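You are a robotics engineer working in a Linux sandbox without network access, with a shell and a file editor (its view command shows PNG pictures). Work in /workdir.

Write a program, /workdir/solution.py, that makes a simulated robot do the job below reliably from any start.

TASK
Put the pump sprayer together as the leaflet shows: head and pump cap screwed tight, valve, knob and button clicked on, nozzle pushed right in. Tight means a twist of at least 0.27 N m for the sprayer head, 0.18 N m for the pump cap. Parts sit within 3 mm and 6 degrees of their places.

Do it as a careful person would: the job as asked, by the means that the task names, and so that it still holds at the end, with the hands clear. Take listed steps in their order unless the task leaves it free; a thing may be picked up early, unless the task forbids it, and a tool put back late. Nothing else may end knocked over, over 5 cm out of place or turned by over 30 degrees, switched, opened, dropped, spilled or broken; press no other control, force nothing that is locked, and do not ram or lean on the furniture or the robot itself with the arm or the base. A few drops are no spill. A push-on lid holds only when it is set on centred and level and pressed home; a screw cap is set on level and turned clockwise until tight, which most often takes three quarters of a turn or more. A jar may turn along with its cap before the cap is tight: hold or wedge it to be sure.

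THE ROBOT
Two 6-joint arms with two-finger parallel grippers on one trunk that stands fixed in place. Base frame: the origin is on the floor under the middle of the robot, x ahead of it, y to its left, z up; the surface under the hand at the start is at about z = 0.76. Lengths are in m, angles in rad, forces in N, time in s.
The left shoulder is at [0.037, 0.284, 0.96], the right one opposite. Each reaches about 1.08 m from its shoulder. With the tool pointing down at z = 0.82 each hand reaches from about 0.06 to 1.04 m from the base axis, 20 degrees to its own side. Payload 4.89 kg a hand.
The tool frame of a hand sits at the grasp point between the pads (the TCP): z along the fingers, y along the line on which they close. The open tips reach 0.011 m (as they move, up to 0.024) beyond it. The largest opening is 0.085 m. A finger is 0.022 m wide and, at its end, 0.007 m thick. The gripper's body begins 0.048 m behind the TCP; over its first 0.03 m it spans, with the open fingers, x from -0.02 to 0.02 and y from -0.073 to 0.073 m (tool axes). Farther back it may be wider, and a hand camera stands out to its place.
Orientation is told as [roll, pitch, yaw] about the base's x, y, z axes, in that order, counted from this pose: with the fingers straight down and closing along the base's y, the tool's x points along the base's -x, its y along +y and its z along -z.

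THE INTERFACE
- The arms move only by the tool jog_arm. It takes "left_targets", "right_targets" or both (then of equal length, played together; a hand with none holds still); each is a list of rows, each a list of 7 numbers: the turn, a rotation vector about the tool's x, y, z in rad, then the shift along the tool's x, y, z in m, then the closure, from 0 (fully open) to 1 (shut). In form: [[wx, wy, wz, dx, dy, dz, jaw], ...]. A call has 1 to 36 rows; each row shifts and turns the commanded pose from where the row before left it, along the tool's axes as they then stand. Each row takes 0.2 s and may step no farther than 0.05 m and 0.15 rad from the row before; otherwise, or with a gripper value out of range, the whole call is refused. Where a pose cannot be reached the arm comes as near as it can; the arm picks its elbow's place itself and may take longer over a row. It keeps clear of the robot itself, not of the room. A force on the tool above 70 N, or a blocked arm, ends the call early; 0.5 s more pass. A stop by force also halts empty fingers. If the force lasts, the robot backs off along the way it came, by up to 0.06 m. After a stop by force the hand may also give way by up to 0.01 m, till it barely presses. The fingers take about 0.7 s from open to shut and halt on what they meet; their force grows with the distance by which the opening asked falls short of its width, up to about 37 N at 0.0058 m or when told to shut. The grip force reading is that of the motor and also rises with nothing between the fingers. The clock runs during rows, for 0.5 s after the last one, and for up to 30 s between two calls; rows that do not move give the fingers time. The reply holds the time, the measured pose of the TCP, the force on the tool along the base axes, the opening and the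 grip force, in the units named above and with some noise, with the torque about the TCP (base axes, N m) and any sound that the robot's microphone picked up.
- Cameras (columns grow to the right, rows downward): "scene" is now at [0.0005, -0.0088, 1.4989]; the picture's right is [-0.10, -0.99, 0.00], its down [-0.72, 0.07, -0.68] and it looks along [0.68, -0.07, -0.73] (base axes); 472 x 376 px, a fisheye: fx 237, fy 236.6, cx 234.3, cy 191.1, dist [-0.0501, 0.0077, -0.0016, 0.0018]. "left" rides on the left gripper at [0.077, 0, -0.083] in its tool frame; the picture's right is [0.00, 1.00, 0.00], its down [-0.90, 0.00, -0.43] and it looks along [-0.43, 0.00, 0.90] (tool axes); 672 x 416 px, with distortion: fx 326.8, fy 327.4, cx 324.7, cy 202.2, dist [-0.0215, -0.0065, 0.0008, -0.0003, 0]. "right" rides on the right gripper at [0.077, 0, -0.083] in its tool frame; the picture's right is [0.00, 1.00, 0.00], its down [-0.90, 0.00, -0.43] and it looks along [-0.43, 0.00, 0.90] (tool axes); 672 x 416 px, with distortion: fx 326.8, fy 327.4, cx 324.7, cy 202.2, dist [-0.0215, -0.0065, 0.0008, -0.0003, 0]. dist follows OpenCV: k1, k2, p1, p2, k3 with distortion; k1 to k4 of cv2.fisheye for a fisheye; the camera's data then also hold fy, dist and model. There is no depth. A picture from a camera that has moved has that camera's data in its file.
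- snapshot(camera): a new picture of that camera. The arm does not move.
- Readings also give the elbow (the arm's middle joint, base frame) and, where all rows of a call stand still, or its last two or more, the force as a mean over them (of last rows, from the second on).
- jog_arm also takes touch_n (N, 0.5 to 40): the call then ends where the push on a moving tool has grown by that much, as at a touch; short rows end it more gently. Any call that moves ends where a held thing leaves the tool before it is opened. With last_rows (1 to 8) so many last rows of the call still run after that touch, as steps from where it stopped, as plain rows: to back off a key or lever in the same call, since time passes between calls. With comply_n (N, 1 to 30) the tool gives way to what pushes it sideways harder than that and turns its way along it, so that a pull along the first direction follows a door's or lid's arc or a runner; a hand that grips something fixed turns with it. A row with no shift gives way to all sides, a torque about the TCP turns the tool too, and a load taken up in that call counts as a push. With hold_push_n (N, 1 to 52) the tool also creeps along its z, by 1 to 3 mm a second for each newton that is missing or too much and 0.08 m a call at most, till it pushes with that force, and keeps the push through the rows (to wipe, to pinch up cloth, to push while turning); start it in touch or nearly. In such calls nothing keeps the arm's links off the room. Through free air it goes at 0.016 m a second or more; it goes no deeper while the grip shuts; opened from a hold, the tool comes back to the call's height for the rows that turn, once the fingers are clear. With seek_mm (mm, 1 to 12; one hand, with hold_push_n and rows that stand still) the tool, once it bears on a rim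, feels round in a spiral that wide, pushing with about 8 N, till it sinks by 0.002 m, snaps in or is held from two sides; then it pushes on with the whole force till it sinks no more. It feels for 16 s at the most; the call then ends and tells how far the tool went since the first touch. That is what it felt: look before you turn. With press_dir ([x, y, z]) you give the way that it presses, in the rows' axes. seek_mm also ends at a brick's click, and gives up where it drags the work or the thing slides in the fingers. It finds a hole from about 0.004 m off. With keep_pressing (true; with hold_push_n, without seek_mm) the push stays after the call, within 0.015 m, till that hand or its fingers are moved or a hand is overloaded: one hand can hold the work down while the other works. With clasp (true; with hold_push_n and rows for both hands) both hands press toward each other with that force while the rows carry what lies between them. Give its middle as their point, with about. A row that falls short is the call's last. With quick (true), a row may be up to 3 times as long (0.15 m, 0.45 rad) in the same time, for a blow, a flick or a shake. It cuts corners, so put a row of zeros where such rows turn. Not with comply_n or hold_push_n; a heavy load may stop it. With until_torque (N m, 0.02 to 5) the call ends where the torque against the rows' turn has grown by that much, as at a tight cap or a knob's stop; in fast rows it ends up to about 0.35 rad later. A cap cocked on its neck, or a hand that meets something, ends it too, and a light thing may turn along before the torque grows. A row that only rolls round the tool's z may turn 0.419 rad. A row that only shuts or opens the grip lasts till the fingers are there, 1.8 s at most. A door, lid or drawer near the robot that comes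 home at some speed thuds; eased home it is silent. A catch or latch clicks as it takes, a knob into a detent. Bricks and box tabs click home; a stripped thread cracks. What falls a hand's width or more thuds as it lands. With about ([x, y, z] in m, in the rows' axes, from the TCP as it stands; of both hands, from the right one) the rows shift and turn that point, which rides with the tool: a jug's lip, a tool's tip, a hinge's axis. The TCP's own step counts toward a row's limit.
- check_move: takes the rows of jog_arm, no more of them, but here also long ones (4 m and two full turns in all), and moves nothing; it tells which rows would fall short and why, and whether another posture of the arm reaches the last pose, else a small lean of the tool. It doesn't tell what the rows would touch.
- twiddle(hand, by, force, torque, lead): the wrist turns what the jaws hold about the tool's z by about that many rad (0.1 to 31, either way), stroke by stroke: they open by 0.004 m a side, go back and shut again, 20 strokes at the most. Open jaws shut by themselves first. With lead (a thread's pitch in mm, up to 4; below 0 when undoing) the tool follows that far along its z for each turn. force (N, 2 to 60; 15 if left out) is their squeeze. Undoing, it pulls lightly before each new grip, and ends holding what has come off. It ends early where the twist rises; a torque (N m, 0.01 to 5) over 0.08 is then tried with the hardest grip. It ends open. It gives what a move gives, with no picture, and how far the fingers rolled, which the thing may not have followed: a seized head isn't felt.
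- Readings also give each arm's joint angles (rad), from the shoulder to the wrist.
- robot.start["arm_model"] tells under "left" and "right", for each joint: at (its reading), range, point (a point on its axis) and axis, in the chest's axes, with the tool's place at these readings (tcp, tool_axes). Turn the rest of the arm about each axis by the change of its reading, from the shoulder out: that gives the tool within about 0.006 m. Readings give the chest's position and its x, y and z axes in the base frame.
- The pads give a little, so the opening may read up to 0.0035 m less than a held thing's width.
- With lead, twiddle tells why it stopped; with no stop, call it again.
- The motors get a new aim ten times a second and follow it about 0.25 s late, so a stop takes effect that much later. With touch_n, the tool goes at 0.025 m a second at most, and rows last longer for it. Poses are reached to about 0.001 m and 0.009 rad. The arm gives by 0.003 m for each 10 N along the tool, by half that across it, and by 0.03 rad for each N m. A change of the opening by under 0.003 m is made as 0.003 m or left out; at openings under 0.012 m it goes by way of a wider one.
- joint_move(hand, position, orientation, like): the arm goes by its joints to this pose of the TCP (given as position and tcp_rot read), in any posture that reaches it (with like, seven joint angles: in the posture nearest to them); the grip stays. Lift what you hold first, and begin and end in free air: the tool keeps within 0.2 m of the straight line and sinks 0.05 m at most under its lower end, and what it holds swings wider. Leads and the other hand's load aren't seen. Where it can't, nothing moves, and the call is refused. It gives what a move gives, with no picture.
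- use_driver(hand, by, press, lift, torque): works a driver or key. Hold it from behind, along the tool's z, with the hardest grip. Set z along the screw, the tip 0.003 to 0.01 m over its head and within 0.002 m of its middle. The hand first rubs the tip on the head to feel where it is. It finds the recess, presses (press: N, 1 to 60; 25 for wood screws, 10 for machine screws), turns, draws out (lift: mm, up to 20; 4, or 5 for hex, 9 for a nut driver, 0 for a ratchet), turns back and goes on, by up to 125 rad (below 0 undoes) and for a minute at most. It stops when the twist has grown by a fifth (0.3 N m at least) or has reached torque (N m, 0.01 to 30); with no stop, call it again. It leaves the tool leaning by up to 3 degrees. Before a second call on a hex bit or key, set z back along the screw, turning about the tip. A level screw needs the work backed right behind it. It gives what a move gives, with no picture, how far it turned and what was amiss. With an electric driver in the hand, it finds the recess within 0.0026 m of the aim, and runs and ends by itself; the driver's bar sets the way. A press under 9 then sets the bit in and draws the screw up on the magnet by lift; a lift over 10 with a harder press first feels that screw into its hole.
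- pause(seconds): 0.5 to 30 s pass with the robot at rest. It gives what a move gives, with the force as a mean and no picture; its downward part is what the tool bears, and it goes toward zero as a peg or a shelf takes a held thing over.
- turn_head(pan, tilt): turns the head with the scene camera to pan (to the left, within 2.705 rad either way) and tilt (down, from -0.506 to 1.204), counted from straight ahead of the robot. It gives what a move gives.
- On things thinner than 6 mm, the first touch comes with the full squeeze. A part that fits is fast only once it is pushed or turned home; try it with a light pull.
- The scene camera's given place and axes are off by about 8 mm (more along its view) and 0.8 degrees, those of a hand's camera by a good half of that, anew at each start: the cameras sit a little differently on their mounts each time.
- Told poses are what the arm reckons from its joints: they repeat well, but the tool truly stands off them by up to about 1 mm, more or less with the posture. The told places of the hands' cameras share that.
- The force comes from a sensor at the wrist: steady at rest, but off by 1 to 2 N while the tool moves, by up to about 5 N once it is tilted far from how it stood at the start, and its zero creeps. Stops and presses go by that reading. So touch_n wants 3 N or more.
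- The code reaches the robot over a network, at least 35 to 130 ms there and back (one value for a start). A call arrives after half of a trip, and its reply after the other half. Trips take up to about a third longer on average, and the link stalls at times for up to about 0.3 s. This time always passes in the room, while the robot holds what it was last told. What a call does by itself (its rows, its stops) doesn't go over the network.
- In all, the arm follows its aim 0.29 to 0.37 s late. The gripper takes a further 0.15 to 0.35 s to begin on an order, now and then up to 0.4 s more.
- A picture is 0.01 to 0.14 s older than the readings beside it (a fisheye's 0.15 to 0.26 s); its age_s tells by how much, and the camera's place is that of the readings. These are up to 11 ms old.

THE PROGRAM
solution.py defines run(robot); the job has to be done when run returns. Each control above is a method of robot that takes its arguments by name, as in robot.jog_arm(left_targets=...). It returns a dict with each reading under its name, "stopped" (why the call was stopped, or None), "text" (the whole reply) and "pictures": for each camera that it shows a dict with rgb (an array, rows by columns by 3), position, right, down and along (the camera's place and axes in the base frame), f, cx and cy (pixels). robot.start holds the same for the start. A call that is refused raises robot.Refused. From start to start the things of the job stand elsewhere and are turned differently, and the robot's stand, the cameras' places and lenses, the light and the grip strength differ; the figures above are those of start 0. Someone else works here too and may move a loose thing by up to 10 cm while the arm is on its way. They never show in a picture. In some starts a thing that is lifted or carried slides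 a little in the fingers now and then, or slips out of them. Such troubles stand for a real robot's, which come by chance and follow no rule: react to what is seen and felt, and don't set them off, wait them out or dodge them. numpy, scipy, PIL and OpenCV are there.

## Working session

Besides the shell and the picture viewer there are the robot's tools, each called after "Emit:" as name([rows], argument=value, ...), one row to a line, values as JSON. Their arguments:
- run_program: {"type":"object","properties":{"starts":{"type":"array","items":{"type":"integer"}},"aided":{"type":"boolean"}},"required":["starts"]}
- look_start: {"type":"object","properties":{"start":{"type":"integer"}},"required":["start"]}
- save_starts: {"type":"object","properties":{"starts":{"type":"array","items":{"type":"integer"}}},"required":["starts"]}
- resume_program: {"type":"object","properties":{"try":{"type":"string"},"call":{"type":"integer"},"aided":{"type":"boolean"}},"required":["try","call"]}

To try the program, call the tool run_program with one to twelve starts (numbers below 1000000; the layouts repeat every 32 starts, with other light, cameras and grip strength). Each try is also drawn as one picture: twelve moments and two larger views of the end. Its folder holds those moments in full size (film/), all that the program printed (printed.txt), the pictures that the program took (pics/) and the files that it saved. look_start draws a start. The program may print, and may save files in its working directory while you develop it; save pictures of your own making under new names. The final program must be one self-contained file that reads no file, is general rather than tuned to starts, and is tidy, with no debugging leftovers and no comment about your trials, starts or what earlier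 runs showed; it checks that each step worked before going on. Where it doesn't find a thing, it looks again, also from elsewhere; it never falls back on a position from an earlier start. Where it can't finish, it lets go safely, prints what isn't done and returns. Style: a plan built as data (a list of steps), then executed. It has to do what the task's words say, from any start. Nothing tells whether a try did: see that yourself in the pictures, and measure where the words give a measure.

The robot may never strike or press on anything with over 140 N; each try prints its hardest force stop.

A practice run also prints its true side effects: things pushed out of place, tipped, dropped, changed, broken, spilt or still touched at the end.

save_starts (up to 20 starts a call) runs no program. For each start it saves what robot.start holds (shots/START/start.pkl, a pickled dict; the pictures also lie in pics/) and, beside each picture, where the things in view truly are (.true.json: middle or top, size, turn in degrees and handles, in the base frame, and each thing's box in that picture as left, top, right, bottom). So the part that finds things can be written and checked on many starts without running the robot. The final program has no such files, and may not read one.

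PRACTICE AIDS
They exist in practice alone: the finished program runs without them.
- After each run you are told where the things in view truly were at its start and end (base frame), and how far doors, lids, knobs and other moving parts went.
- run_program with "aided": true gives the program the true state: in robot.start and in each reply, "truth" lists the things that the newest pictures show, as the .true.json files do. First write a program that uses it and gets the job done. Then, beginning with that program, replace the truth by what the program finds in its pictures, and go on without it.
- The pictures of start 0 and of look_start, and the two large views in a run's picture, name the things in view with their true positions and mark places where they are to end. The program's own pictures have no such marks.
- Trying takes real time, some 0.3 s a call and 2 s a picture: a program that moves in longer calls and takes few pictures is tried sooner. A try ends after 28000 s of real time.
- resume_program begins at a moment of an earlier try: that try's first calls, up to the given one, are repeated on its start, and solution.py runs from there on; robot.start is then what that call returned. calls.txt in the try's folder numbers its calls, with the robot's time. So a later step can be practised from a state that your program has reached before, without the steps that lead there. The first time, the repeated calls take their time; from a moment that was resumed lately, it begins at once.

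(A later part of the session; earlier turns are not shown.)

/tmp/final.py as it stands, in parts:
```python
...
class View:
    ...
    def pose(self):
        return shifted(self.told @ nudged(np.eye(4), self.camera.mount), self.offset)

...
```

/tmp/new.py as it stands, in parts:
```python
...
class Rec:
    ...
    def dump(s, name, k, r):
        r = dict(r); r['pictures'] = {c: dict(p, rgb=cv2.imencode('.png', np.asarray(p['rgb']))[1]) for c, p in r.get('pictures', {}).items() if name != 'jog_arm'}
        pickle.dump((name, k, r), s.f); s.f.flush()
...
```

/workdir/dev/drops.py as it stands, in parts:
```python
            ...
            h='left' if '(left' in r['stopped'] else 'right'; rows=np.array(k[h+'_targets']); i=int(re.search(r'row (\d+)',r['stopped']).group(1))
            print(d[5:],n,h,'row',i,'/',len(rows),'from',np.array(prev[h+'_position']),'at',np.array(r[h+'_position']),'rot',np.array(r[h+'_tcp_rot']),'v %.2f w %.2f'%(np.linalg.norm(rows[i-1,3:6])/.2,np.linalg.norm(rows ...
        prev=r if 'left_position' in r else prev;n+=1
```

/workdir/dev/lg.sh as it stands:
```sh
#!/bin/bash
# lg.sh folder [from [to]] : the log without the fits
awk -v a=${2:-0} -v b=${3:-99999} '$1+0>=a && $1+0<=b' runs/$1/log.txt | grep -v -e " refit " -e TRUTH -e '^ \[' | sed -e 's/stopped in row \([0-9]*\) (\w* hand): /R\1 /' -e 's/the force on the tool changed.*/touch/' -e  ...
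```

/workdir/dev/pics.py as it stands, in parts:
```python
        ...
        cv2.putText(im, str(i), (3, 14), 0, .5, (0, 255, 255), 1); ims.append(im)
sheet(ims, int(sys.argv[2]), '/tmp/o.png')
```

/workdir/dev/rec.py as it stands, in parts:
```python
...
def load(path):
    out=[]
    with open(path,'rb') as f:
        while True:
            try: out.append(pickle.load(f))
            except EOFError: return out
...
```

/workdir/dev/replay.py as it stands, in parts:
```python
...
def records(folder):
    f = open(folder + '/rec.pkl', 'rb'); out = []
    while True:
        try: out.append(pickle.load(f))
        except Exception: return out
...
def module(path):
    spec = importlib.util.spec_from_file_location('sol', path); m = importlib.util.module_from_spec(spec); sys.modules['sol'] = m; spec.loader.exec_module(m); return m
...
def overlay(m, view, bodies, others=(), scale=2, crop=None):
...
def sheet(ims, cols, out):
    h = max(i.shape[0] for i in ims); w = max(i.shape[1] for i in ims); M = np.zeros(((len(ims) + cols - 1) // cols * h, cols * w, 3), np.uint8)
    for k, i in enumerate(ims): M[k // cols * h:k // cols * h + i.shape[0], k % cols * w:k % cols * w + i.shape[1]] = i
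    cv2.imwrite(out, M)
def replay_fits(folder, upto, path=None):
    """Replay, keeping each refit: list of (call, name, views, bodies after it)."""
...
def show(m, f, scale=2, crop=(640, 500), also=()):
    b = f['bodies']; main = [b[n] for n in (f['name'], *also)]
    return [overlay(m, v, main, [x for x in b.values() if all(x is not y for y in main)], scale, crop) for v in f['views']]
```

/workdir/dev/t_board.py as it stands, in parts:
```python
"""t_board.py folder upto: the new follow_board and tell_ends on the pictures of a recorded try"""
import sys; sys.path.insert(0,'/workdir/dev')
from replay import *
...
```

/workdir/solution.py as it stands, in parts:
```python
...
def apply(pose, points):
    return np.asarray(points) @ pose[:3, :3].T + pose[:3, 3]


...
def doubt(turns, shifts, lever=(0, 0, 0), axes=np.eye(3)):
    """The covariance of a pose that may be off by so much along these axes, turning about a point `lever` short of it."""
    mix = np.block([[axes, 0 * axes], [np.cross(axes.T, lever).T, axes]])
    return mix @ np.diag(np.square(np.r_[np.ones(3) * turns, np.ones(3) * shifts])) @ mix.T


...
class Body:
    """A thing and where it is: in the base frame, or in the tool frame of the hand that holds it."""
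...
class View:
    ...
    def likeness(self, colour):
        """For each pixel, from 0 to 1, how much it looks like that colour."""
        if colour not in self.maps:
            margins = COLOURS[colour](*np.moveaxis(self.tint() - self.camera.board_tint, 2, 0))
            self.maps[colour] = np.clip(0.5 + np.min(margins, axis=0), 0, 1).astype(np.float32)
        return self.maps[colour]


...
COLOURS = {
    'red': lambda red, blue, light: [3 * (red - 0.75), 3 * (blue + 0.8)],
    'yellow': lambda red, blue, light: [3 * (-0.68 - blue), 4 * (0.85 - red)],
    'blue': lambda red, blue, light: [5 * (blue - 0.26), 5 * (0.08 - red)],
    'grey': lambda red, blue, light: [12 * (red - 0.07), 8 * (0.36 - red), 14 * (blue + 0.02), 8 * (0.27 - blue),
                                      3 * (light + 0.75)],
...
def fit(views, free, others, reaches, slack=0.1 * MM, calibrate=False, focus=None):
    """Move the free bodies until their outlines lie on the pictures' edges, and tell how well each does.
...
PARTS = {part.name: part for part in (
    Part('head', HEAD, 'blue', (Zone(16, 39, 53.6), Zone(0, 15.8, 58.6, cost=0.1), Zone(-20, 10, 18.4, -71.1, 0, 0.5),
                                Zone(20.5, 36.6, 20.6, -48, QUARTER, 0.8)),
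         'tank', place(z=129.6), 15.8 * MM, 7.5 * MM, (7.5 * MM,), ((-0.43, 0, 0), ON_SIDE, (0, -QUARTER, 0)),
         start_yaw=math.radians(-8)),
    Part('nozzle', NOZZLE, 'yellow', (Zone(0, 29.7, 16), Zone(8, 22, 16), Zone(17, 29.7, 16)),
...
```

```bash
cd /workdir; cat dev/replay.py; cat src/c_view.py | sed -n 150,358p
```

```text
"""Replay a recorded try offline: job, link = replay(folder, upto) ; the code comes from the try's own copy or solution.py"""
import sys, pickle, cv2, numpy as np, importlib.util, glob, os
np.set_printoptions(precision=1, suppress=True, linewidth=220)
class Stop(BaseException): pass
def records(folder):
    f = open(folder + '/rec.pkl', 'rb'); out = []
    while True:
        try: out.append(pickle.load(f))
        except Exception: return out
def decode(r):
    r = dict(r); r['pictures'] = {c: dict(p, rgb=cv2.imdecode(p['rgb'], 1)) for c, p in r['pictures'].items()}; return r
class Link:
    class Refused(Exception): pass
    def __init__(s, folder, upto):
        s.rec = records(folder); s.start = decode(s.rec[0][2]); s.n = 0; s.upto = upto; s.clock = 0
    def __getattr__(s, name):
        def call(**k):
            if s.n >= s.upto or s.n + 1 >= len(s.rec): raise Stop
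            n, kk, r = s.rec[s.n + 1]
            if n != name or set(k) != set(kk): print('DIVERGED at', s.n, name, n, list(k), list(kk)); raise Stop
            s.n += 1; s.clock = r.get('clock', s.clock); return decode(r)
        return call
def module(path):
    spec = importlib.util.spec_from_file_location('sol', path); m = importlib.util.module_from_spec(spec); sys.modules['sol'] = m; spec.loader.exec_module(m); return m
def replay(folder, upto, path=None, quiet=True):
    own = glob.glob(folder + '/*.py')
    m = module(path or (own[0] if own else '/workdir/solution.py')); link = Link(folder, upto); jobs = []
    def note(*w):
        if w[0] == '=====': jobs.append(w[2]); w = w[:2]
        if not quiet: print(link.n, *w)
    m.note = note
    try: m.plain_run(link)
    except Stop: pass
    return m, jobs[0] if jobs else None, link
def overlay(m, view, bodies, others=(), scale=2, crop=None):
    im = cv2.resize(view.rgb[..., ::-1].astype(np.uint8), None, fx=scale, fy=scale, interpolation=cv2.INTER_CUBIC); allpx = []
    for k, b in enumerate(bodies):
        px = m.outline(view, b, view.hiders([o for o in (*bodies, *others) if o is not b]))[1]
        if k == 0: allpx = px
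        for p in px:
            q = np.round((p + .5) * scale - .5).astype(int); im[q[1], q[0]] = (255, 0, 255) if b.colour in ('blue', 'black', None, 'grey') else (255, 255, 0)
    if crop:
        c = ((allpx.min(0) + allpx.max(0)) / 2 if len(allpx) else np.zeros(2)) * scale; h = np.array(crop) // 2
        c = np.clip(c, h, np.array(im.shape[1::-1]) - h).astype(int); im = im[c[1] - h[1]:c[1] + h[1], c[0] - h[0]:c[0] + h[0]]
    return im
def sheet(ims, cols, out):
    h = max(i.shape[0] for i in ims); w = max(i.shape[1] for i in ims); M = np.zeros(((len(ims) + cols - 1) // cols * h, cols * w, 3), np.uint8)
    for k, i in enumerate(ims): M[k // cols * h:k // cols * h + i.shape[0], k % cols * w:k % cols * w + i.shape[1]] = i
    cv2.imwrite(out, M)
def replay_fits(folder, upto, path=None):
    """Replay, keeping each refit: list of (call, name, views, bodies after it)."""
    import copy
    own = glob.glob(folder + '/*.py'); m = module(path or own[0]); link = Link(folder, upto); fits = []; jobs = []
    plain = m.Finder.refit
    def refit(self, views, name, trials, *a, **k):
        before = {n: copy.copy(b) for n, b in self.bodies.items()}
        r = plain(self, views, name, trials, *a, **k)
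        fits.append(dict(call=link.n, name=name, views=[copy.copy(v) for v in views], before=before, bodies={n: copy.copy(b) for n, b in self.bodies.items()}, share=r.share, args=(trials, a, k))); return r
    m.Finder.refit = refit
    m.note = lambda *w: jobs.append(w[2]) if w[0] == '=====' else None
    try: m.plain_run(link)
    except Stop: pass
    return m, jobs[0] if jobs else None, fits
def show(m, f, scale=2, crop=(640, 500), also=()):
    b = f['bodies']; main = [b[n] for n in (f['name'], *also)]
    return [overlay(m, v, main, [x for x in b.values() if all(x is not y for y in main)], scale, crop) for v in f['views']]
    normals *= np.sign(np.sum(normals * (view.pixels(apply(to_camera, points + across)) - pixels), 1))[:, None]
    return points, pixels, normals, inner[keep]


def find_edges(view, colour, pixels, normals, inner, reach):
    """How far along its normal each point's edge lies in the picture, and how sure that is (0 to 1)."""
    steps = np.arange(-reach - 3, reach + 3.01, 0.5)
    line = pixels[:, None] + steps[:, None] * normals[:, None]
    along = np.c_[-normals[:, 1], normals[:, 0]][:, None]
    profile = sum(sample(view.rgb, line + s * along) for s in (-1, 0, 1)) / 3
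    slope = np.linalg.norm(profile[:, 7:-3] - profile[:, 3:-7], axis=2)
    sure = np.clip((slope - 4) / 25, 0, 1)
    if colour:
        like = sample(view.likeness(colour), line)
        sure *= np.where(inner[:, None], 0.7, np.clip(0.25 + 1.5 * (like[:, :-10] - like[:, 10:]), 0.02, 1))
    steps, rows = steps[5:-5], np.arange(len(pixels))
    worth, expected = sure * slope ** 0.3, np.zeros(len(pixels))
    if reach > 4:
        shifts = np.array(list(itertools.product(np.arange(-reach, reach + 1), repeat=2)))
        shifts = shifts[np.linalg.norm(shifts, axis=1) <= reach]
        votes = worth[rows, np.round((shifts @ normals.T - steps[0]) * 2).astype(int)].sum(1)
        expected = normals @ shifts[np.argmax(votes * (1 - 0.1 * np.linalg.norm(shifts, axis=1) / reach))]
    peaks = (slope[:, 1:-1] >= slope[:, :-2]) & (slope[:, 1:-1] > slope[:, 2:])
    worth = peaks * worth[:, 1:-1] * np.exp(-0.5 * ((steps[1:-1] - expected[:, None]) / (1 + 0.3 * reach)) ** 2)
    best = worth.argmax(1) + 1
    before, top, after = (slope[rows, best + k] for k in (-1, 0, 1))
    offsets = steps[best] + 0.25 * (before - after) / np.minimum(before - 2 * top + after, -1e-6)
    return np.clip(offsets, -reach - 1, reach + 1), sure[rows, best] * (worth.max(1) > 0)


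@dataclass
class Match:
    """How well a body fits the pictures: the number of outline points in view, and the share that lie on edges."""
    count: int = 0
    hits: float = 0.0
    bonus: float = 0.0  # for how likely its pose is

    @property
    def share(self):
        return self.hits / (self.count + 5)

    @property
    def score(self):
        return self.share + self.bonus


def fit(views, free, others, reaches, slack=0.1 * MM, calibrate=False, focus=None):
    """Move the free bodies until their outlines lie on the pictures' edges, and tell how well each does.

    `free` lists each body with the doubt about its pose.
    Each picture may stand off its told place by about `slack`; with `calibrate` the cameras' mounts are fitted too.
    Edges count the less, the farther they are from the point `focus`.
    """
    bodies = [body for body, _ in free]
    cameras = list({view.hand: view.camera for view in views}.items()) if calibrate else []
    first_view, first_mount = 6 * len(free), 6 * len(free) + 3 * len(views)
    prior = np.linalg.inv(block_diag(*[d for _, d in free], slack ** 2 * np.eye(3 * len(views)),
                                     *[doubt(0.008, 5 * MM)] * len(cameras)))
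    starts = [body.pose for body in bodies]
    for view in views:
        view.offset = np.zeros(3)
    for reach in reaches:
        edges = []
        for (v, view), (b, body) in itertools.product(enumerate(views), enumerate(bodies)):
            riding = body.hand == view.hand
            kept, view.offset = view.offset, view.offset * (not riding)
            hiders = view.hiders([other for other in (*bodies, *others) if other is not body])
            points, pixels, normals, inner = outline(view, body, hiders)
            camera, view.offset = view.pose, kept
            if len(points) < 6:
                continue
            offset, sure = find_edges(view, body.telling_colour, pixels, normals, inner, reach)
            local = apply(inverse(camera) @ body.seen(view), points)
            pull = np.column_stack([np.sum((view.pixels(local + 1e-5 * axis) - pixels) * normals, 1) * 1e5
                                    for axis in (X, Y, Z)])
            outer = pull @ camera[:3, :3].T
            own = outer @ view.tools[body.hand][:3, :3] if body.hand else outer
            slope = np.zeros((len(points), len(prior)))
            slope[:, 6 * b:6 * b + 6] = np.c_[np.cross(points @ body.pose[:3, :3].T, own), own]
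            slope[:, first_view + 3 * v:first_view + 3 * v + 3] = -outer * (not riding)
            for c, (hand, _) in enumerate(cameras):
                if hand == view.hand:
                    slope[:, first_mount + 6 * c:first_mount + 6 * c + 6] = -np.c_[np.cross(local, pull), pull]
            edges.append((slope, offset, sure, apply(body.seen(view), points), np.full(len(sure), b)))
        if not edges:
            return [Match() for _ in bodies]
        slope, offset, sure, spot, owner = (np.concatenate(column) for column in zip(*edges))
        care = 1 if focus is None else 1 / (1 + np.sum((spot - focus) ** 2, 1) / 0.035 ** 2)
        state = np.concatenate([difference(body.pose, start) for body, start in zip(bodies, starts)]
                               + [view.offset for view in views] + [camera.mount for _, camera in cameras])
        step = np.zeros(len(prior))
        for scale in np.geomspace(1.5 * reach, max(0.9, 0.3 * reach), 6):
            weight = care * sure / (1 + ((offset - slope @ step) / scale) ** 2) ** 2
            step = np.linalg.solve((slope.T * weight) @ slope + prior, (slope.T * weight) @ offset - prior @ state)
        for b, body in enumerate(bodies):
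            body.pose = nudged(body.pose, step[6 * b:6 * b + 6])
        for v, view in enumerate(views):
            view.offset = view.offset + step[first_view + 3 * v:first_view + 3 * v + 3]
        for c, (_, camera) in enumerate(cameras):
            camera.mount = camera.mount + step[first_mount + 6 * c:first_mount + 6 * c + 6]
    hits = np.minimum(1, 2.5 * sure) * np.exp(-0.5 * ((offset - slope @ step) / 0.9) ** 2)
    return [Match(int(np.sum(owner == b)), float(hits[owner == b].sum())) for b in range(len(bodies))]


def hollowness(views, pose, rim, others):
    """From -1 to 1, whether there is a dark hole within this radius on a part's underside; 0 if that is not in view."""
    ring = spun(np.arange(8) * math.pi / 4)[:, :3, 0]
    points, darker = apply(pose, np.vstack([MM * ring, rim * ring])), []
    for view in views:
        if unit(pose[:3, 3] - view.pose[:3, 3]) @ pose[:3, 2] > 0.45 and view.sees(points, view.hiders(others)).mean() > 0.8:
            light = sample(view.tint(), view.project(points))[:, 2]
            darker.append(np.median(light[8:]) - np.median(light[:8]))
    return np.clip(max(darker, default=0.25) / 0.25 - 1, -1, 1)


# ---------------------------------------------------------------- searching for a part

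def colour_cloud(views, colour, others, low, high, cell):
    """For each cell of a box in space, how much the pictures that see it agree that it has the colour."""
    axes = [np.arange(a, b, cell) for a, b in zip(low, high)]
    grid = np.stack(np.meshgrid(*axes, indexing='ij'), -1).reshape(len(axes[0]), -1, 3)
    total, count = np.zeros((2, *grid.shape[:2]), np.float32)
    for view in views:
        depths = view.depths(others, 4)
        for slab in np.array_split(np.arange(len(grid)), 12):
            pixels = view.project(grid[slab])
            depth, like = sample(depths, pixels / 4), sample(view.likeness(colour), pixels)
            seen = view.covers(pixels) & (depth > np.linalg.norm(grid[slab] - view.pose[:3, 3], axis=2))
            trust = seen * np.where((depth < FAR - 1) & (like > 0.3), 0.15, 1)  # the colour may be of a thing behind
            total[slab] += trust * like
            count[slab] += trust
    agreed = total / np.maximum(count, 1)
    return (agreed ** 2 * count / (count + 0.15 * len(views))).reshape([len(axis) for axis in axes])


def guesses(cloud, low, cell, shape, rests, random):
    """Poses in which a shape fills the cloud and has none of it round it, the best first.

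    `rests` are the heights on which its lowest point may lie.
    """
    skin = scattered(shape.skin(cell), 200)
    near = (skin[:, None] + random.normal(0, 1.5 * cell, (len(skin), 60, 3))).reshape(-1, 3)
    gap = shape.distance(near)
    inside = scattered(near[gap < -0.4 * cell], 100)
    probes = np.vstack([inside, scattered(near[(gap > cell) & (gap < 2 * cell)], 100)])
    weights = np.repeat([1, -0.7], 100) / 100

    def worth(turns, origins):
        flat = 0
        for k, size in enumerate(cloud.shape):
            along = (turns[:, k] @ probes.T + origins[:, k, None] - low[k]) / cell + 0.5
            flat = flat * size + np.clip(along.astype(np.int32), 0, size - 1)
        return cloud.ravel()[flat] @ weights

    chance = np.maximum(cloud - cv2.blur(cloud, (11, 11)).reshape(cloud.shape), 1e-4).ravel() ** 3
    cells = np.column_stack(np.unravel_index(random.choice(len(chance), 40000, p=chance / chance.sum()), cloud.shape))
    turns = Rotation.random(len(cells), rng=random).as_matrix()
    batches = np.array_split(np.arange(len(cells)), 20)
    lowest = np.concatenate([(turns[batch, 2] @ skin.T).min(1) for batch in batches])
    origins = low + cells * cell - np.einsum('nij,nj->ni', turns, random.choice(inside, len(cells)))
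    origins[:, 2] = random.choice(rests, len(cells)) - lowest
    scores = np.concatenate([worth(turns[batch], origins[batch]) for batch in batches])
    middle, size = skin.mean(0), np.linalg.norm(skin - skin.mean(0), axis=1).max()
    keep = np.argsort(-scores)[:400]
    turns, origins, scores = turns[keep], origins[keep], scores[keep]
    for stride in np.geomspace(2.5 * cell, 0.3 * cell, 90):
        tried = Rotation.from_rotvec(random.normal(0, stride / size, (len(keep), 3))).as_matrix() @ turns
        moved = origins + (turns - tried) @ middle + random.normal(0, stride / 2, origins.shape)
        new = np.where((tried[:, 2] @ skin.T).min(1) + moved[:, 2] > min(rests) - cell, worth(tried, moved), -1)
        better = new > scores
        turns[better], origins[better], scores[better] = tried[better], moved[better], new[better]
    best = np.argsort(-scores)
    return [frame(turns[i], origins[i]) for i in best if scores[i] > max(0.12, 0.6 * scores[best[0]])]


def apart(shape, a, b):
    """How far two poses of a shape are from each other: the most by which the ends of its solids differ."""
    ends = np.vstack([shape.centre + s * shape.axes[:, :, 2] * shape.size[:, 2:] for s in (-1, 1)])
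    return np.linalg.norm(apply(a, ends) - apply(b, ends), axis=1).max()


def search(views, shape, colour, others, low, high, rests, random):
    """Look for a part anywhere in a box: the best fitting body and its match, or None."""
    cell = np.clip(shape.length / 10, 2.5 * MM, 4 * MM)
    low, high = np.r_[low, min(rests) - cell], np.r_[high, max(rests) + min(shape.length, 0.1) + 3 * cell]
    tried = []
    for pose in guesses(colour_cloud(views, colour or 'black', others, low, high, cell), low, cell, shape, rests, random):
        for turned in variants(shape, pose):
            if len(tried) < 10 and all(apart(shape, turned, other) > 0.12 * shape.length for other in tried):
                tried.append(turned)
    return best_fit(views, shape, colour, others, tried)


def variants(shape, pose):
    """The pose and others about the same middle that look alike: end for end or, for a stubby part, at rest."""
    axis = pose[:3, 2]
    goals = [axis, -axis]
    if shape.length < STUBBY:
        goals = [Z, -Z, axis] + [turn(Z * k * math.pi / 3) @ unit(axis * (1, 1, 0) + 1e-6 * X) for k in range(6)]
    return [aligned(pose, goal, shape.middle) for goal in goals]


def best_fit(views, shape, colour, others, tried):
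    """The best fitting body from these first poses, with its match; a part is rather upright than upside down."""
    found = [(Body(shape, pose, colour), None) for pose in tried]
    for reaches, keep in (((6, 4, 3), 3), ((8, 4, 4, 3, 2, 2), 1)):
        found = [(body, fit(views, [(body, doubt(0.5, 0.02))], others, reaches, 0.01 * MM)[0]) for body, _ in found]
        found = sorted(found, key=lambda pair: -pair[1].share - 0.015 * pair[0].pose[2, 2])[:keep]
    return found[0] if found else (None, Match())
```

```bash
cd /workdir; sed -n 1,150p src/c_view.py; W=170 dev/lg.sh 032_start126 255 360 | head -40
```

```text
from b_models import *


# ---------------------------------------------------------------- pictures

FAR = 9.0
STUBBY = 0.05  # the outline of a part shorter than this tells little of how it is turned


@dataclass
class Body:
    """A thing and where it is: in the base frame, or in the tool frame of the hand that holds it."""
    shape: Shape
    pose: np.ndarray
    colour: str = None
    hand: str = None
    gripped: np.ndarray = None  # its pose in the hand when the fingers closed

    def seen(self, view):
        """Its pose in the base frame when the picture was taken."""
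        return view.tools[self.hand] @ self.pose if self.hand else self.pose

    @property
    def telling_colour(self):
        """The colour that sets it off from what is behind it: grey does that only against the bench."""
        return None if self.hand and self.colour == 'grey' else self.colour


@dataclass
class Camera:
    """What has been learnt of a hand's camera: how it sits on its mount, and how it shows the board's colour."""
    mount: np.ndarray = field(default_factory=lambda: np.zeros(6))
    board_tint: np.ndarray = None


class View:
    """A picture of a hand's camera, with the robot's state at that time."""

    def __init__(self, picture, hand, camera, tools, robot_solids):
        self.hand, self.camera, self.tools = hand, camera, tools
        self.robot_solids = [s for s in robot_solids if np.linalg.norm(s.pose[:3, 3] - picture['position']) > 0.02]
        self.rgb = picture['rgb'].astype(np.float32)
        self.focal = np.array([picture['f'], picture['fy']])
        self.middle = np.array([picture['cx'], picture['cy']])
        self.dist = np.asarray(picture['dist'], float)
        axes = np.column_stack([picture[k] for k in ('right', 'down', 'along')])
        self.told = frame(Rotation.from_matrix(axes).as_matrix(), picture['position'])
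        self.offset = np.zeros(3)
        self.maps = {}

    @property
    def pose(self):
        return shifted(self.told @ nudged(np.eye(4), self.camera.mount), self.offset)

    def pixels(self, points):
        """Where points, given in the camera's axes, lie in the picture."""
        k1, k2, p1, p2, k3 = self.dist
        x, y = np.clip(points[:, :2] / np.maximum(points[:, 2:], 1e-4), -1.6, 1.6).T
        r = x * x + y * y
        radial = 1 + r * (k1 + r * (k2 + r * k3))
        bent = np.c_[x * radial + 2 * p1 * x * y + p2 * (r + 2 * x * x),
                     y * radial + p1 * (r + 2 * y * y) + 2 * p2 * x * y]
        return bent * self.focal + self.middle

    def project(self, points):
        points = np.asarray(points)
        return self.pixels(apply(inverse(self.pose), points.reshape(-1, 3))).reshape(*points.shape[:-1], 2)

    def covers(self, pixels, margin=0):
        return np.all((pixels > margin) & (pixels < np.array(self.rgb.shape[1::-1]) - 1 - margin), axis=-1)

    def hiders(self, bodies):
        """All that may stand between the camera and a thing."""
        return Shape(self.robot_solids + [solid for body in bodies for solid in body.shape.at(body.seen(self))])

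    def sees(self, points, hiders, short=2 * MM):
        eye = self.pose[:3, 3]
        free = hiders.cast(eye, unit(points - eye)) > np.linalg.norm(points - eye, axis=1) - short
        return free & self.covers(self.project(points), 3)

    def depths(self, bodies, step):
        """How far the known things are, at every step-th pixel."""
        grid = np.stack(np.meshgrid(*(np.arange(0.0, n, step) for n in self.rgb.shape[1::-1])), -1)
        lens = np.c_[np.diag(self.focal), self.middle]
        flat = cv2.undistortPoints(grid.reshape(-1, 1, 2), np.vstack([lens, Z]), self.dist)[:, 0]
        rays = unit(np.c_[flat, np.ones(len(flat))]) @ self.pose[:3, :3].T
        hiders = self.hiders(bodies)
        reach = np.concatenate([hiders.cast(self.pose[:3, 3], some, -1.5 * MM) for some in np.array_split(rays, 8)])
        return np.minimum(reach, FAR).reshape(grid.shape[:2]).astype(np.float32)

    def tint(self):
        """For each pixel: the logarithms of red over green, of blue over green, and of the brightness."""
        if 'tint' not in self.maps:
            r, g, b = np.moveaxis(np.log(cv2.GaussianBlur(self.rgb, (0, 0), 0.8) + 6), 2, 0)
            self.maps['tint'] = np.dstack([r - g, b - g, (r + g + b) / 3])
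        return self.maps['tint']

    def likeness(self, colour):
        """For each pixel, from 0 to 1, how much it looks like that colour."""
        if colour not in self.maps:
            margins = COLOURS[colour](*np.moveaxis(self.tint() - self.camera.board_tint, 2, 0))
            self.maps[colour] = np.clip(0.5 + np.min(margins, axis=0), 0, 1).astype(np.float32)
        return self.maps[colour]


# Each colour's bounds on the tint, counted from the board's: all are positive where it shows.
COLOURS = {
    'red': lambda red, blue, light: [3 * (red - 0.75), 3 * (blue + 0.8)],
    'yellow': lambda red, blue, light: [3 * (-0.68 - blue), 4 * (0.85 - red)],
    'blue': lambda red, blue, light: [5 * (blue - 0.26), 5 * (0.08 - red)],
    'grey': lambda red, blue, light: [12 * (red - 0.07), 8 * (0.36 - red), 14 * (blue + 0.02), 8 * (0.27 - blue),
                                      3 * (light + 0.75)],
    'black': lambda red, blue, light: [np.maximum(np.minimum(12 * (red - 0.06), 14 * (blue + 0.02)), 3 * (-1.2 - light)),
                                       5 * (0.42 - red), 5 * (0.32 - blue), 1.5 * (0.15 - light)],
}


def sample(image, pixels):
    flat = pixels.reshape(len(pixels), -1, 2).astype(np.float32)
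    values = cv2.remap(image, flat[..., 0], flat[..., 1], cv2.INTER_LINEAR, borderMode=cv2.BORDER_REPLICATE)
    return values.reshape(pixels.shape[:-1] + image.shape[2:])


# ---------------------------------------------------------------- fitting shapes to the edges in pictures

def outline(view, body, hiders):
    """The visible points of a body's outline: in its own frame, in the picture, and their outward normals there."""
    shape, pose, camera = body.shape, body.seen(view), view.pose
    to_camera, eye = inverse(camera) @ pose, apply(inverse(pose), camera[:3, 3])
    spacing = 4 * MM if shape.bound.max() > 0.04 and np.linalg.norm(eye) > 0.25 else 1.5 * MM
    index, spots, tangents = (np.concatenate(a) for a in zip(shape.creases(spacing), shape.limbs(eye, spacing)))
    points = shape.surface(index, spots)
    depth = np.linalg.norm(points - eye, axis=1)
    rays = (points - eye) / depth[:, None]
    across = np.cross(rays, shape.outer(index, tangents))
    keep = view.covers(view.pixels(apply(to_camera, points)), 5) & (np.linalg.norm(across, axis=1) > 0.25)
    keep[keep] = shape.cast(eye, rays[keep], 0.12 * MM) > depth[keep] - 0.2 * MM
    index, points, depth, rays, across = (a[keep] for a in (index, points, depth, rays, unit(across) / view.focal[0]))
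    plus, minus = (shape.cast(eye, unit(rays + s * across)) > depth + 12 * MM for s in (0.6, -0.6))
    across[minus] *= -1
    inner = shape.marked[index]
    keep = (plus != minus) | inner
    for s in (-3, 0, 3):
        beside = unit(rays[keep] + s * across[keep]) @ pose[:3, :3].T
        keep[keep] = hiders.cast(camera[:3, 3], beside, 0.3 * MM) > depth[keep] - MM
    points, rays, across = points[keep], rays[keep], across[keep] * depth[keep, None]
    pixels = view.pixels(apply(to_camera, points))
    along = unit(view.pixels(apply(to_camera, points + np.cross(rays, across))) - pixels)
    normals = np.c_[-along[:, 1], along[:, 0]]
    normals *= np.sign(np.sum(normals * (view.pixels(apply(to_camera, points + across)) - pixels), 1))[:, None]
 258 649 gripped cap gap 42.4 [ 0.1 -0. 0.2] [ 0.8 -0.2 0.5] [-0.4 0.3 -0.2] None
 260 652 in hand cap [ 5.9 3.8 -0.1 0.2 0.9 0.4] 0.73
 262 657 in hand cap [ 7.8 4.3 -0.1 0.3 1. 0.3] 0.65
 268 667 measure cap [-6.3 -2. 0.3 -0.4 -0.4 0.6] [ 1.2 0.4 -0.7 -0.1 -0.1 -0.6]
 270 672 set on cap [38.7 4.4 0. ] goal 6.2 [0.4 0.1 1. ] R4 touch
 271 690 seek head pan, tilt: [0.051, 0.745] None
 272 691 set on cap [38.8 5.9 0.2] goal 6.2 [-0.2 0. 1.1] R2 touch
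 273 708 seek head pan, tilt: [0.051, 0.745] None
 274 709 set on cap [38.6 6.7 0.4] goal 6.2 [-0.6 0.2 1.7] R2 touch
 274 709 TROUBLE cap the cap does not go on | R2 touch
 276 710 in hand cap [ 8.1 0.8 0.2 -0.1 1.1 0.7] 0.67
 278 714 in hand cap [10.7 -1.6 0.2 0.2 0.8 0.7] 0.58
 280 716 in hand cap [12.7 1.2 0.2 0.1 0.9 0.5] 0.62
 286 727 measure cap [-10. -3.5 0.3 -0. 0.2 0.3] [-0.3 0.6 -1. -0.1 0.3 0.2]
 288 733 set on cap [38.6 4.9 0.1] goal 6.2 [-1. -0.3 0.9] R4 touch
 289 750 seek head pan, tilt: [0.051, 0.745] None
 290 751 set on cap [38.6 5.7 0.3] goal 6.2 [-0.2 0.1 1.2] R2 touch
 291 768 seek head pan, tilt: [0.051, 0.745] None
 293 773 set on cap [38.6 7.9 0.6] goal 6.2 [-0.7 -0.4 2.1] R2 touch
 293 773 TROUBLE cap the cap does not go on | R2 touch
 295 774 in hand cap [ 6.8 -3.3 0.4 0.4 0.9 0.6] 0.65
 297 778 in hand cap [ 9.5 -3.4 0.4 0.1 1.2 0.3] 0.62
 299 780 in hand cap [10. -2.2 0.4 0.3 0.9 0.4] 0.66
 305 790 measure cap [-5.9 -4.1 0. -0.4 0. 0.2] [ 0.2 -0.6 1.9 -0.2 -0. -0.1]
 307 796 set on cap [18.3 1.5 0.3] goal 6.2 [-0.3 0.1 0.3] R7 touch
 308 800 seek R6 it sank and bears again, or is held from two sides; the commanded pose is now the measured one stopped in row 6 (right hand): it sank and bears again, or
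 309 801 set on cap [6.1 1.3 0.1] goal 6.2 [0.3 0.6 0.4] R3 touch
 315 811 inspect cap [5.9 0.1 1.2]
 321 831 wind 166 z 969.3 0.03 [ 0.8 -2.3 4.7] None
 322 838 wind 155 z 968.0 0.04 [-1.6 -1.9 5.7] None
 322 838 twists [] [-1.6 -1.9 5.7] []
 330 866 wind 166 z 967.6 0.03 [ 1.1 -1.5 6. ] None
 331 872 wind 149 z 966.5 0.02 [-0.9 -2.3 3.6] None
 331 872 twists [] [-0.9 -2.3 3.6] []
 339 894 wind 32 z 964.7 0.03 [ 0.3 -0.5 4.1] None
```

```bash
cd /workdir; cat > /tmp/r1.py <<'E'
import sys; sys.path.insert(0,'/workdir/dev')
from replay import *
import time; t=time.time()
m,job,fits=replay_fits('/workdir/runs/032_start125',241)
f=fits[-1]; print(f['call'],f['name'],f['share'],f['bodies']['rod'].pose*1e3,time.time()-t)
ims=show(m,f,2,(800,500))
g=[x for x in fits if x['call']>=213 and len(x['views'])>=8][0]
print(g['call'],g['name'],len(g['views']))
for v in f['views']+g['views']: v.maps={}
pickle.dump((f['views'],g['views'],{n:(b.pose,b.hand) for n,b in f['bodies'].items()}),open('/tmp/rod125.pkl','wb'))
g['bodies']['rod']=f['bodies']['rod']; g['name']='rod'
ims+=[overlay(m,v,[g['bodies']['rod']],[],2,(800,500)) for v in g['views'][:2]]
sheet(ims,2,'/tmp/o.png')
rec=records('/workdir/runs/032_start117')
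import re
for i in range(302,310): print(i,rec[i][0],rec[i][2].get('clock'),re.findall(r'heard: (.*)',rec[i][2]['text']),rec[i][2].get('right_position'))
E
python /tmp/r1.py
```

```text
put the rod in: the left arm did not arrive: stopped in row 15 (left hand): the held thing left the tool; the commanded pose is now the measured one
240 rod 0.5617750158586061 [[ 868.6 -224.3 -441.9  675.7]
 [ 396.8 -219.1  891.3   11.2]
 [-296.8 -949.6 -101.3  779.2]
 [   0.     0.     0.  1000. ]] 79.04386806488037
235 nozzle 10
302 jog_arm 713.8 [] [0.7401, -0.3518, 0.8958]
303 jog_arm 715.1 ['thud, thud, thud'] [0.7403, -0.3516, 0.8956]
304 jog_arm 717.0 [] [0.7254, -0.3505, 0.9486]
305 jog_arm 720.2 [] [0.38, -0.4197, 1.1202]
306 jog_arm 723.9 [] [0.38, -0.4199, 1.12]
307 snapshot None [] None
308 jog_arm 727.6 [] [0.3802, -0.4199, 1.12]
309 snapshot None [] None
```

View /tmp/o.png

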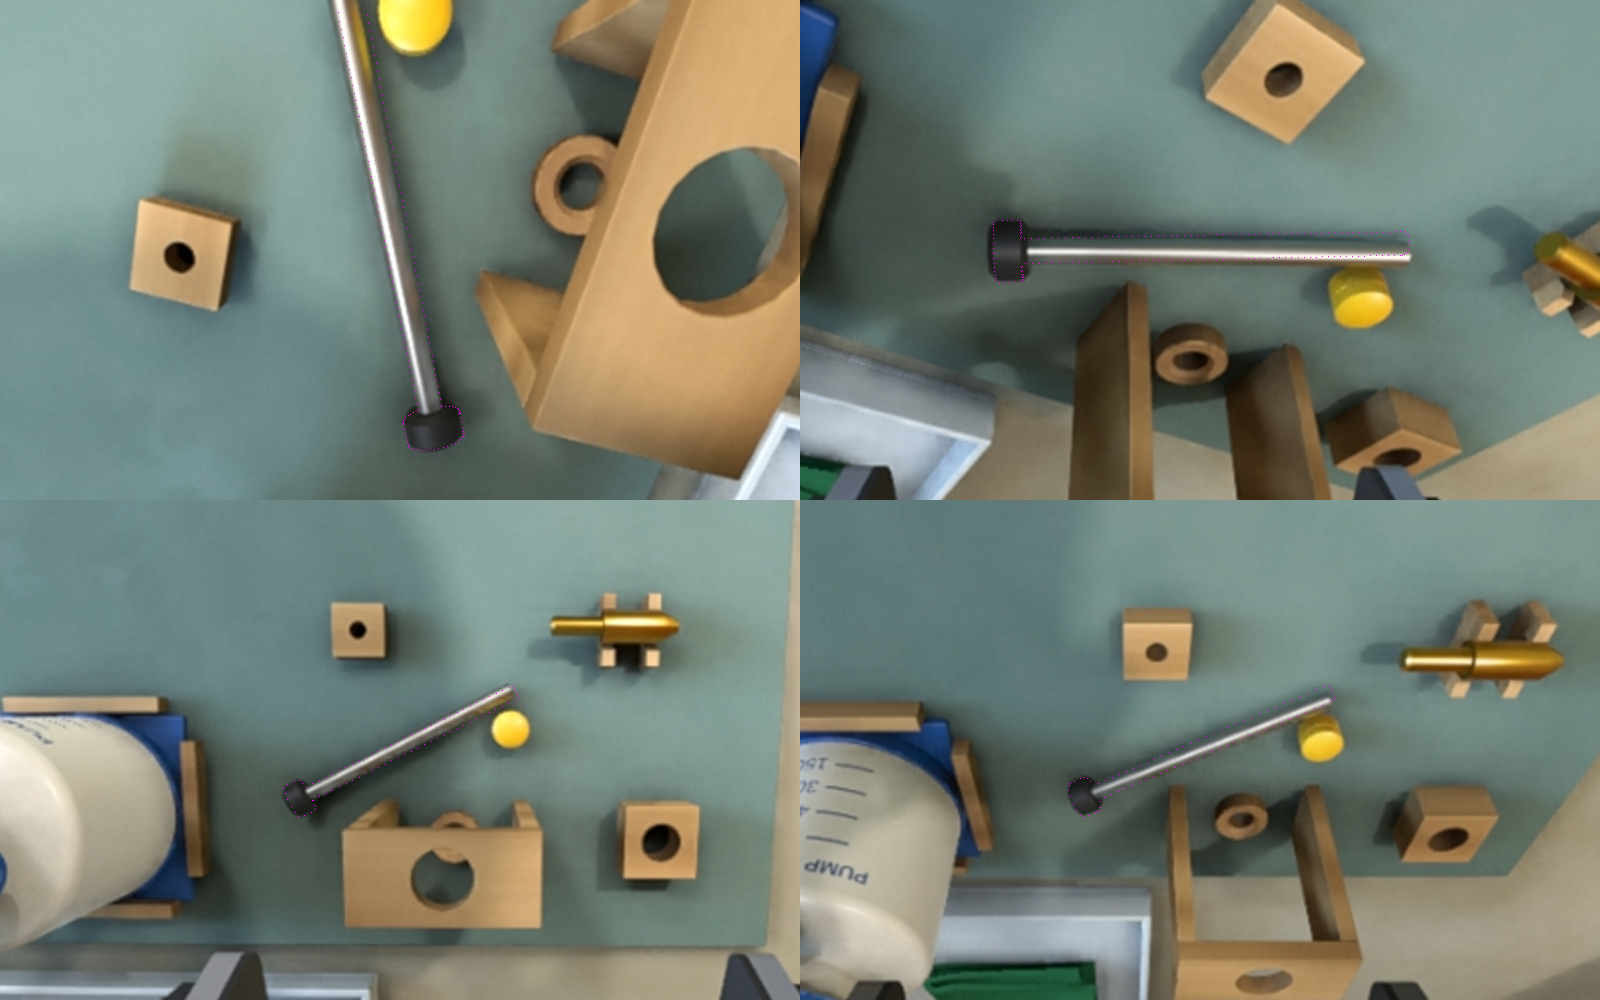

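```bash
cd /workdir; for d in runs/032_* runs/030_*; do echo -n "${d:5} "; grep -h -e "set on cap" $d/log.txt | sed -e 's/.*set on cap *//' -e 's/goal.*//' | tr -d '\n' | tr -s ' '; echo; done
cat > /tmp/r2.py <<'E'
import sys; sys.path.insert(0,'/workdir/dev')
from replay import *
m=module('/workdir/runs/032_start125/solution.py')
close,survey,B=pickle.load(open('/tmp/rod125.pkl','rb'))
np.set_printoptions(precision=2)
ims=[]
m.COLOURS['steel']=lambda red,blue,light:[12*(red-0.07),5*(0.42-red),14*(blue+0.02),5*(0.32-blue)]
m.COLOURS['steel2']=lambda red,blue,light:[12*(red-0.09),5*(0.42-red),8*(blue+0.15),5*(0.32-blue)]
for v in close+survey[:1]:
    ims+=[v.rgb[...,::-1].astype(np.uint8)]+[np.dstack([v.likeness(c)*255]*3).astype(np.uint8) for c in ('steel','steel2')]
sheet([cv2.resize(i,None,fx=.75,fy=.75) for i in ims],3,'/tmp/o.png')
S=dict(board=m.BOARD,tank=m.TANK,room=m.ROOM,leaflet=m.LEAFLET,**{n:p.shape for n,p in m.PARTS.items()})
others=[m.Body(S[n],p) for n,(p,h) in B.items() if n!='rod']
print('board z',B['board'][0][2,3])
for c in (None,'steel','steel2'):
  for vs in (close,survey):
    b=m.Body(m.ROD,B['rod'][0],c); r=m.fit(vs,[(b,m.doubt(.3,.01))],others,(8,4,3,2,2))[0]
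    print(c,len(vs),'%.2f'%r.share,m.apply(b.pose,np.array([[0,0,0],[0,0,.0675],[0,0,.135]])).ravel()*1e3)
E
python /tmp/r2.py
```

```text
032_start114 [6.5 0.4 0.2] 
032_start115 [6. 0.4 0.2] 
032_start117 [6.3 0.2 0.1] 
032_start118 [6.1 0.4 0.3] 
032_start119 [6.1 0.3 0.1] 
032_start120 [6. 0.5 0.3] 
032_start121 
032_start122 [5.7 0.4 0.3] 
032_start124 [6.2 0.3 0.2] 
032_start125 
032_start126 [38.7 4.4 0. ] [38.8 5.9 0.2] [38.6 6.7 0.4] [38.6 4.9 0.1] [38.6 5.7 0.3] [38.6 7.9 0.6] [18.3 1.5 0.3] [6.1 1.3 0.1] 
032_start127 [6.4 0.3 0.3] 
030_start33 [6.5 0.5 0.2] 
030_start35 [6.3 0.8 0.2] 
030_start37 [6.2 0.2 0.3] 
030_start38 [6.1 0.6 0.2] 
030_start40 [6.2 0.4 0. ] 
030_start41 [6.3 0.2 0.2] 
030_start42 [6.5 0.8 0.3] 
030_start43 [6.1 0.5 0.2] 
030_start44 [6.5 0.8 0.2] 
030_start48 [6.1 0.4 0.1] 
030_start52 [6. 0.1 0.2] 
030_start59 [6.2 0.5 0.2] 
board z 0.7679272342535463
None 2 0.58 [675.59  11.35 779.13 645.75  71.61 773.33 615.9  131.88 767.53]
None 10 0.63 [676.22  10.67 777.9  645.57  70.37 770.62 614.93 130.07 763.34]
steel 2 0.49 [676.25  11.32 778.74 646.07  71.46 773.32 615.9  131.59 767.91]
steel 10 0.51 [676.81   9.39 773.77 645.42  69.11 771.62 614.03 128.83 769.48]
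steel2 2 0.65 [675.53  11.34 778.88 645.75  71.78 774.82 615.97 132.22 770.76]
steel2 10 0.56 [676.49  10.25 777.73 646.15  70.37 773.11 615.81 130.48 768.48]
```

View /tmp/o.png

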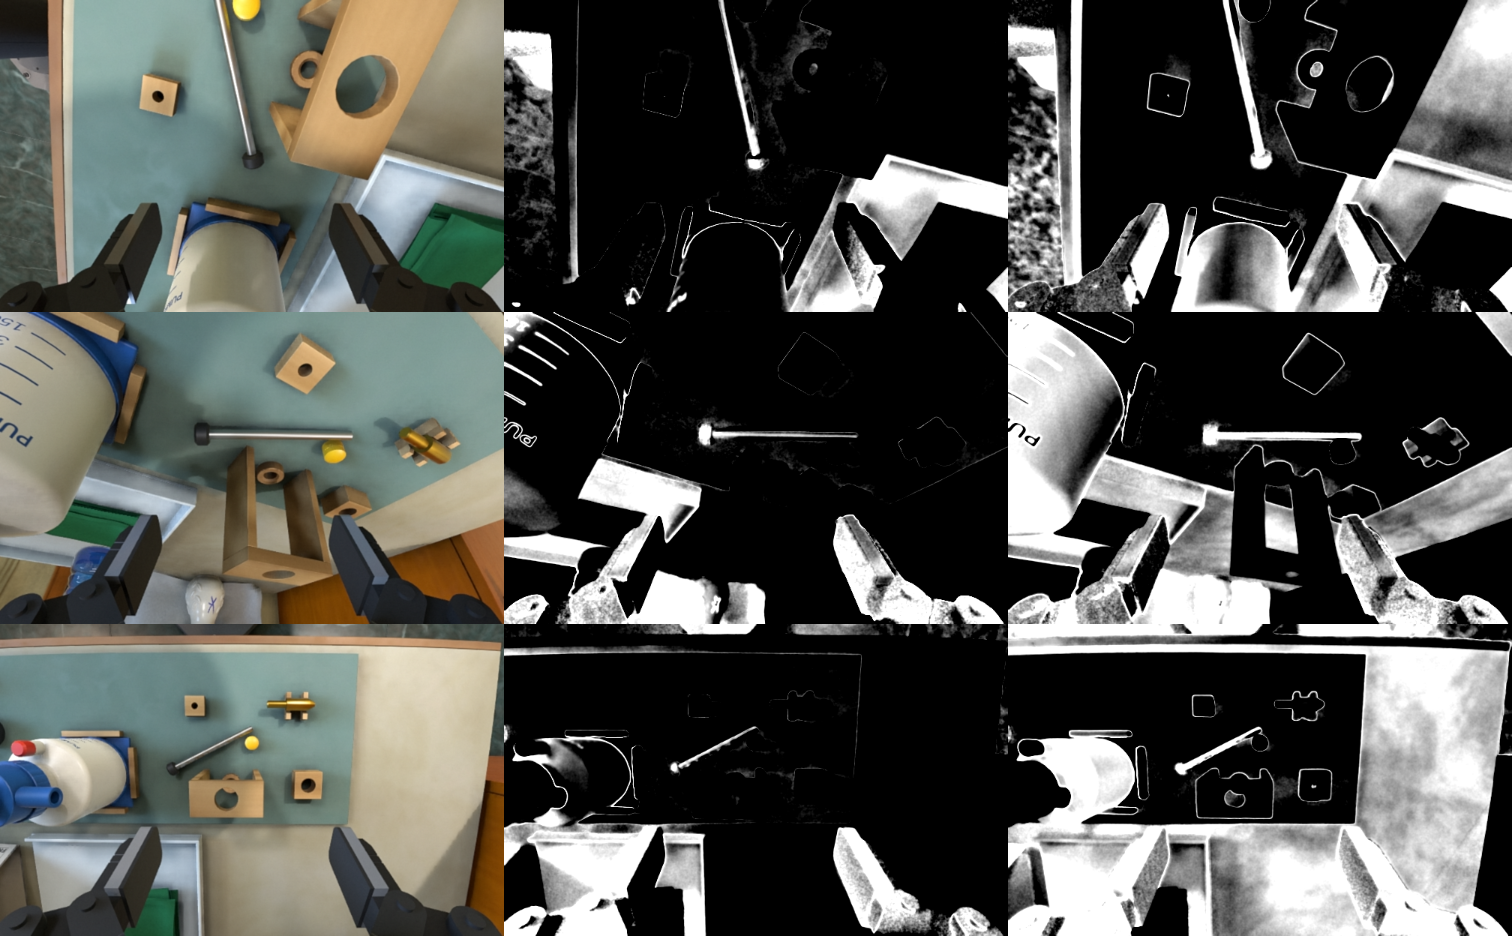

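```bash
cd /workdir; grep -v "refit board" runs/032_start126/log.txt | awk '$1>=225 && $1<=270' | cut -c1-170; grep -h "inspect rod" runs/03[02]_*/log.txt | sed 's/.*inspect rod//' | tr -d '\n'; cat > /tmp/r3.py <<'E'
import sys; sys.path.insert(0,'/workdir/dev')
from replay import *
m,job,fits=replay_fits('/workdir/runs/032_start126',269)
f=[x for x in fits if x['name']=='rod'][-1]; g=fits[-1]
print(f['call'],g['call'],g['name'])
ims=show(m,f,2,(500,500),('barrel',))
g2=dict(g,name='rod'); ims+=show(m,g2,2,(500,500),('cap','head'))
for x in f,g: print(x['bodies']['rod'].pose[:3,2:].T*1e3,x['bodies']['head'].pose[:3,3]*1e3,x['bodies']['barrel'].pose[:3,2:].T*1e3)
sheet(ims,3,'/tmp/o.png')
E
python /tmp/r3.py
```

```text
 226  569   refit rod 2 0.87+0.00/107
 226  569  lies rod [746.4 308.5 767.4] tilt 1.3
 226  569  grasp rod left w 8+18 slant 0 lean 1 cost 0.84 short 0 1
 228  575   refit rod 1 0.87+0.00/66
 228  575   refit rod 3 0.88+0.00/175
 230  580  gripped rod gap 8.0 [ 0.1 -0.3 -0. ] [0.1 0.2 0.2] [0.6 0.1 0.2] None
 232  582   refit rod 1 0.88+0.00/129
 232  582  in hand rod [ 3.1  1.4 -0.   0.4  0.1 -0. ] 0.88
 234  587   refit rod 1 0.87+0.00/129
 234  587  in hand rod [ 5.7  3.4 -0.1  0.5 -0.2 -0.1] 0.87
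 240  598   refit rod 3 0.82+0.04/413 0.81+0.04/410 0.83+0.00/409 0.70+0.00/441 0.73+0.00/333 0.75+0.00/300
 240  598  measure rod [ 0.3  7.4 -0.1  0.6  0.1 -1.4] [14.   2.4 -0.   0.   0.1 -0.6]
 243  611  set on rod [0.9 1.  0.2] goal 0.0 [ 0.2 -0.5  0.9] stopped in row 9 (left hand): the force on the tool changed 
 250  627   refit rod 2 0.80+0.00/56
 250  627  inspect rod [-0.6  0.8  0.7]
 250  627 ===== screw the pump cap tight
 254  639   refit cap 2 0.76+0.00/244
 254  639   refit cap 2 0.76+2.23/244 0.76+2.21/244 0.44+2.35/352 0.76+2.21/244 0.21+2.27/285 0.25+2.31/314 0.21+2.17/220 0.25+2.19/232 0.34+2.33/331 0.21+2.27/284
 254  639   refit cap 2 0.76+0.00/244
 254  639   refit cap 2 0.76+0.05/243 0.76+0.00/244
 254  639  lies cap [ 741.6 -134.7  767.7] tilt 0.0
 254  639  grasp cap right w 43+18 slant 0 lean 0 cost 1.00 short 6 1
 256  643   refit cap 1 0.77+0.00/138
 256  643   refit cap 3 0.78+0.00/382
 258  649  gripped cap gap 42.4 [ 0.1 -0.   0.2] [ 0.8 -0.2  0.5] [-0.4  0.3 -0.2] None
 260  652   refit cap 1 0.73+0.00/108
 260  652  in hand cap [ 5.9  3.8 -0.1  0.2  0.9  0.4] 0.73
 262  657   refit cap 1 0.65+0.00/111
 262  657   refit cap 1 0.65+0.04/111 0.65+0.04/110 0.66+0.00/110
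 262  657   refit cap 1 0.66+0.00/110 0.65+0.00/110 0.47+0.00/130 0.43-0.04/97 0.43+0.00/97 0.48+0.00/131 0.41+0.00/96 0.19+0.00/139 0.65+0.00/110 0.64+0.00/109 0.33+0.00
 262  657  in hand cap [ 7.8  4.3 -0.1  0.3  1.   0.3] 0.65
 268  667   refit cap 3 0.78+0.04/293 0.78+0.04/294 0.77+0.00/293 0.77+0.00/294 0.25+0.00/309 0.19+0.00/347
 268  667  measure cap [-6.3 -2.   0.3 -0.4 -0.4  0.6] [ 1.2  0.4 -0.7 -0.1 -0.1 -0.6]
 270  672  set on cap [38.7  4.4  0. ] goal 6.2 [0.4 0.1 1. ] stopped in row 4 (right hand): the force on the tool changed
 [-0.4  0.5  0.2] [-0.5  0.5  0.4] [-0.5  0.3  0.2] [-0.5  0.3  0.2] [-0.3  0.7  0.4] [-0.7  1.   0.8] [-0.2  1.4  0.6] [-0.5  0.8  0.5] [-0.7  0.6  0.5] [-0.3  0.8  0.4] [-0.7  0.5  0.3] [-0.6  0.6  0.5] [-0.4  0.3  0.1] [-0.4  0.7  0.5] [-0.3  0.5  0.3] [-0.6  0.2  0.2] [-0.1  0.7  0.4] [-0.5  0.4  0.1] [-0.7  0.3  0.3] [-0.4  0.4  0.2] [-0.7  0.6  0.1] [-0.6  0.8  0.7] [-0.6  1.2  0.7]screw the head tight: the right arm did not arrive: stopped in row 13 (right hand): the held thing left the tool; the commanded pose is now the measured one
250 268 cap
[[  7.3 -10.  999.9]
 [729.8   0.  861.9]] [729.9   0.3 897.1] [[   0.5   -0.  1000. ]
 [ 730.4   -0.6  958.5]]
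[[  -3.9    5.2 1000. ]
 [ 727.8    2.8  861.7]] [729.8   0.1 896.6] [[   0.5   -0.  1000. ]
 [ 730.4   -0.6  958.5]]
```

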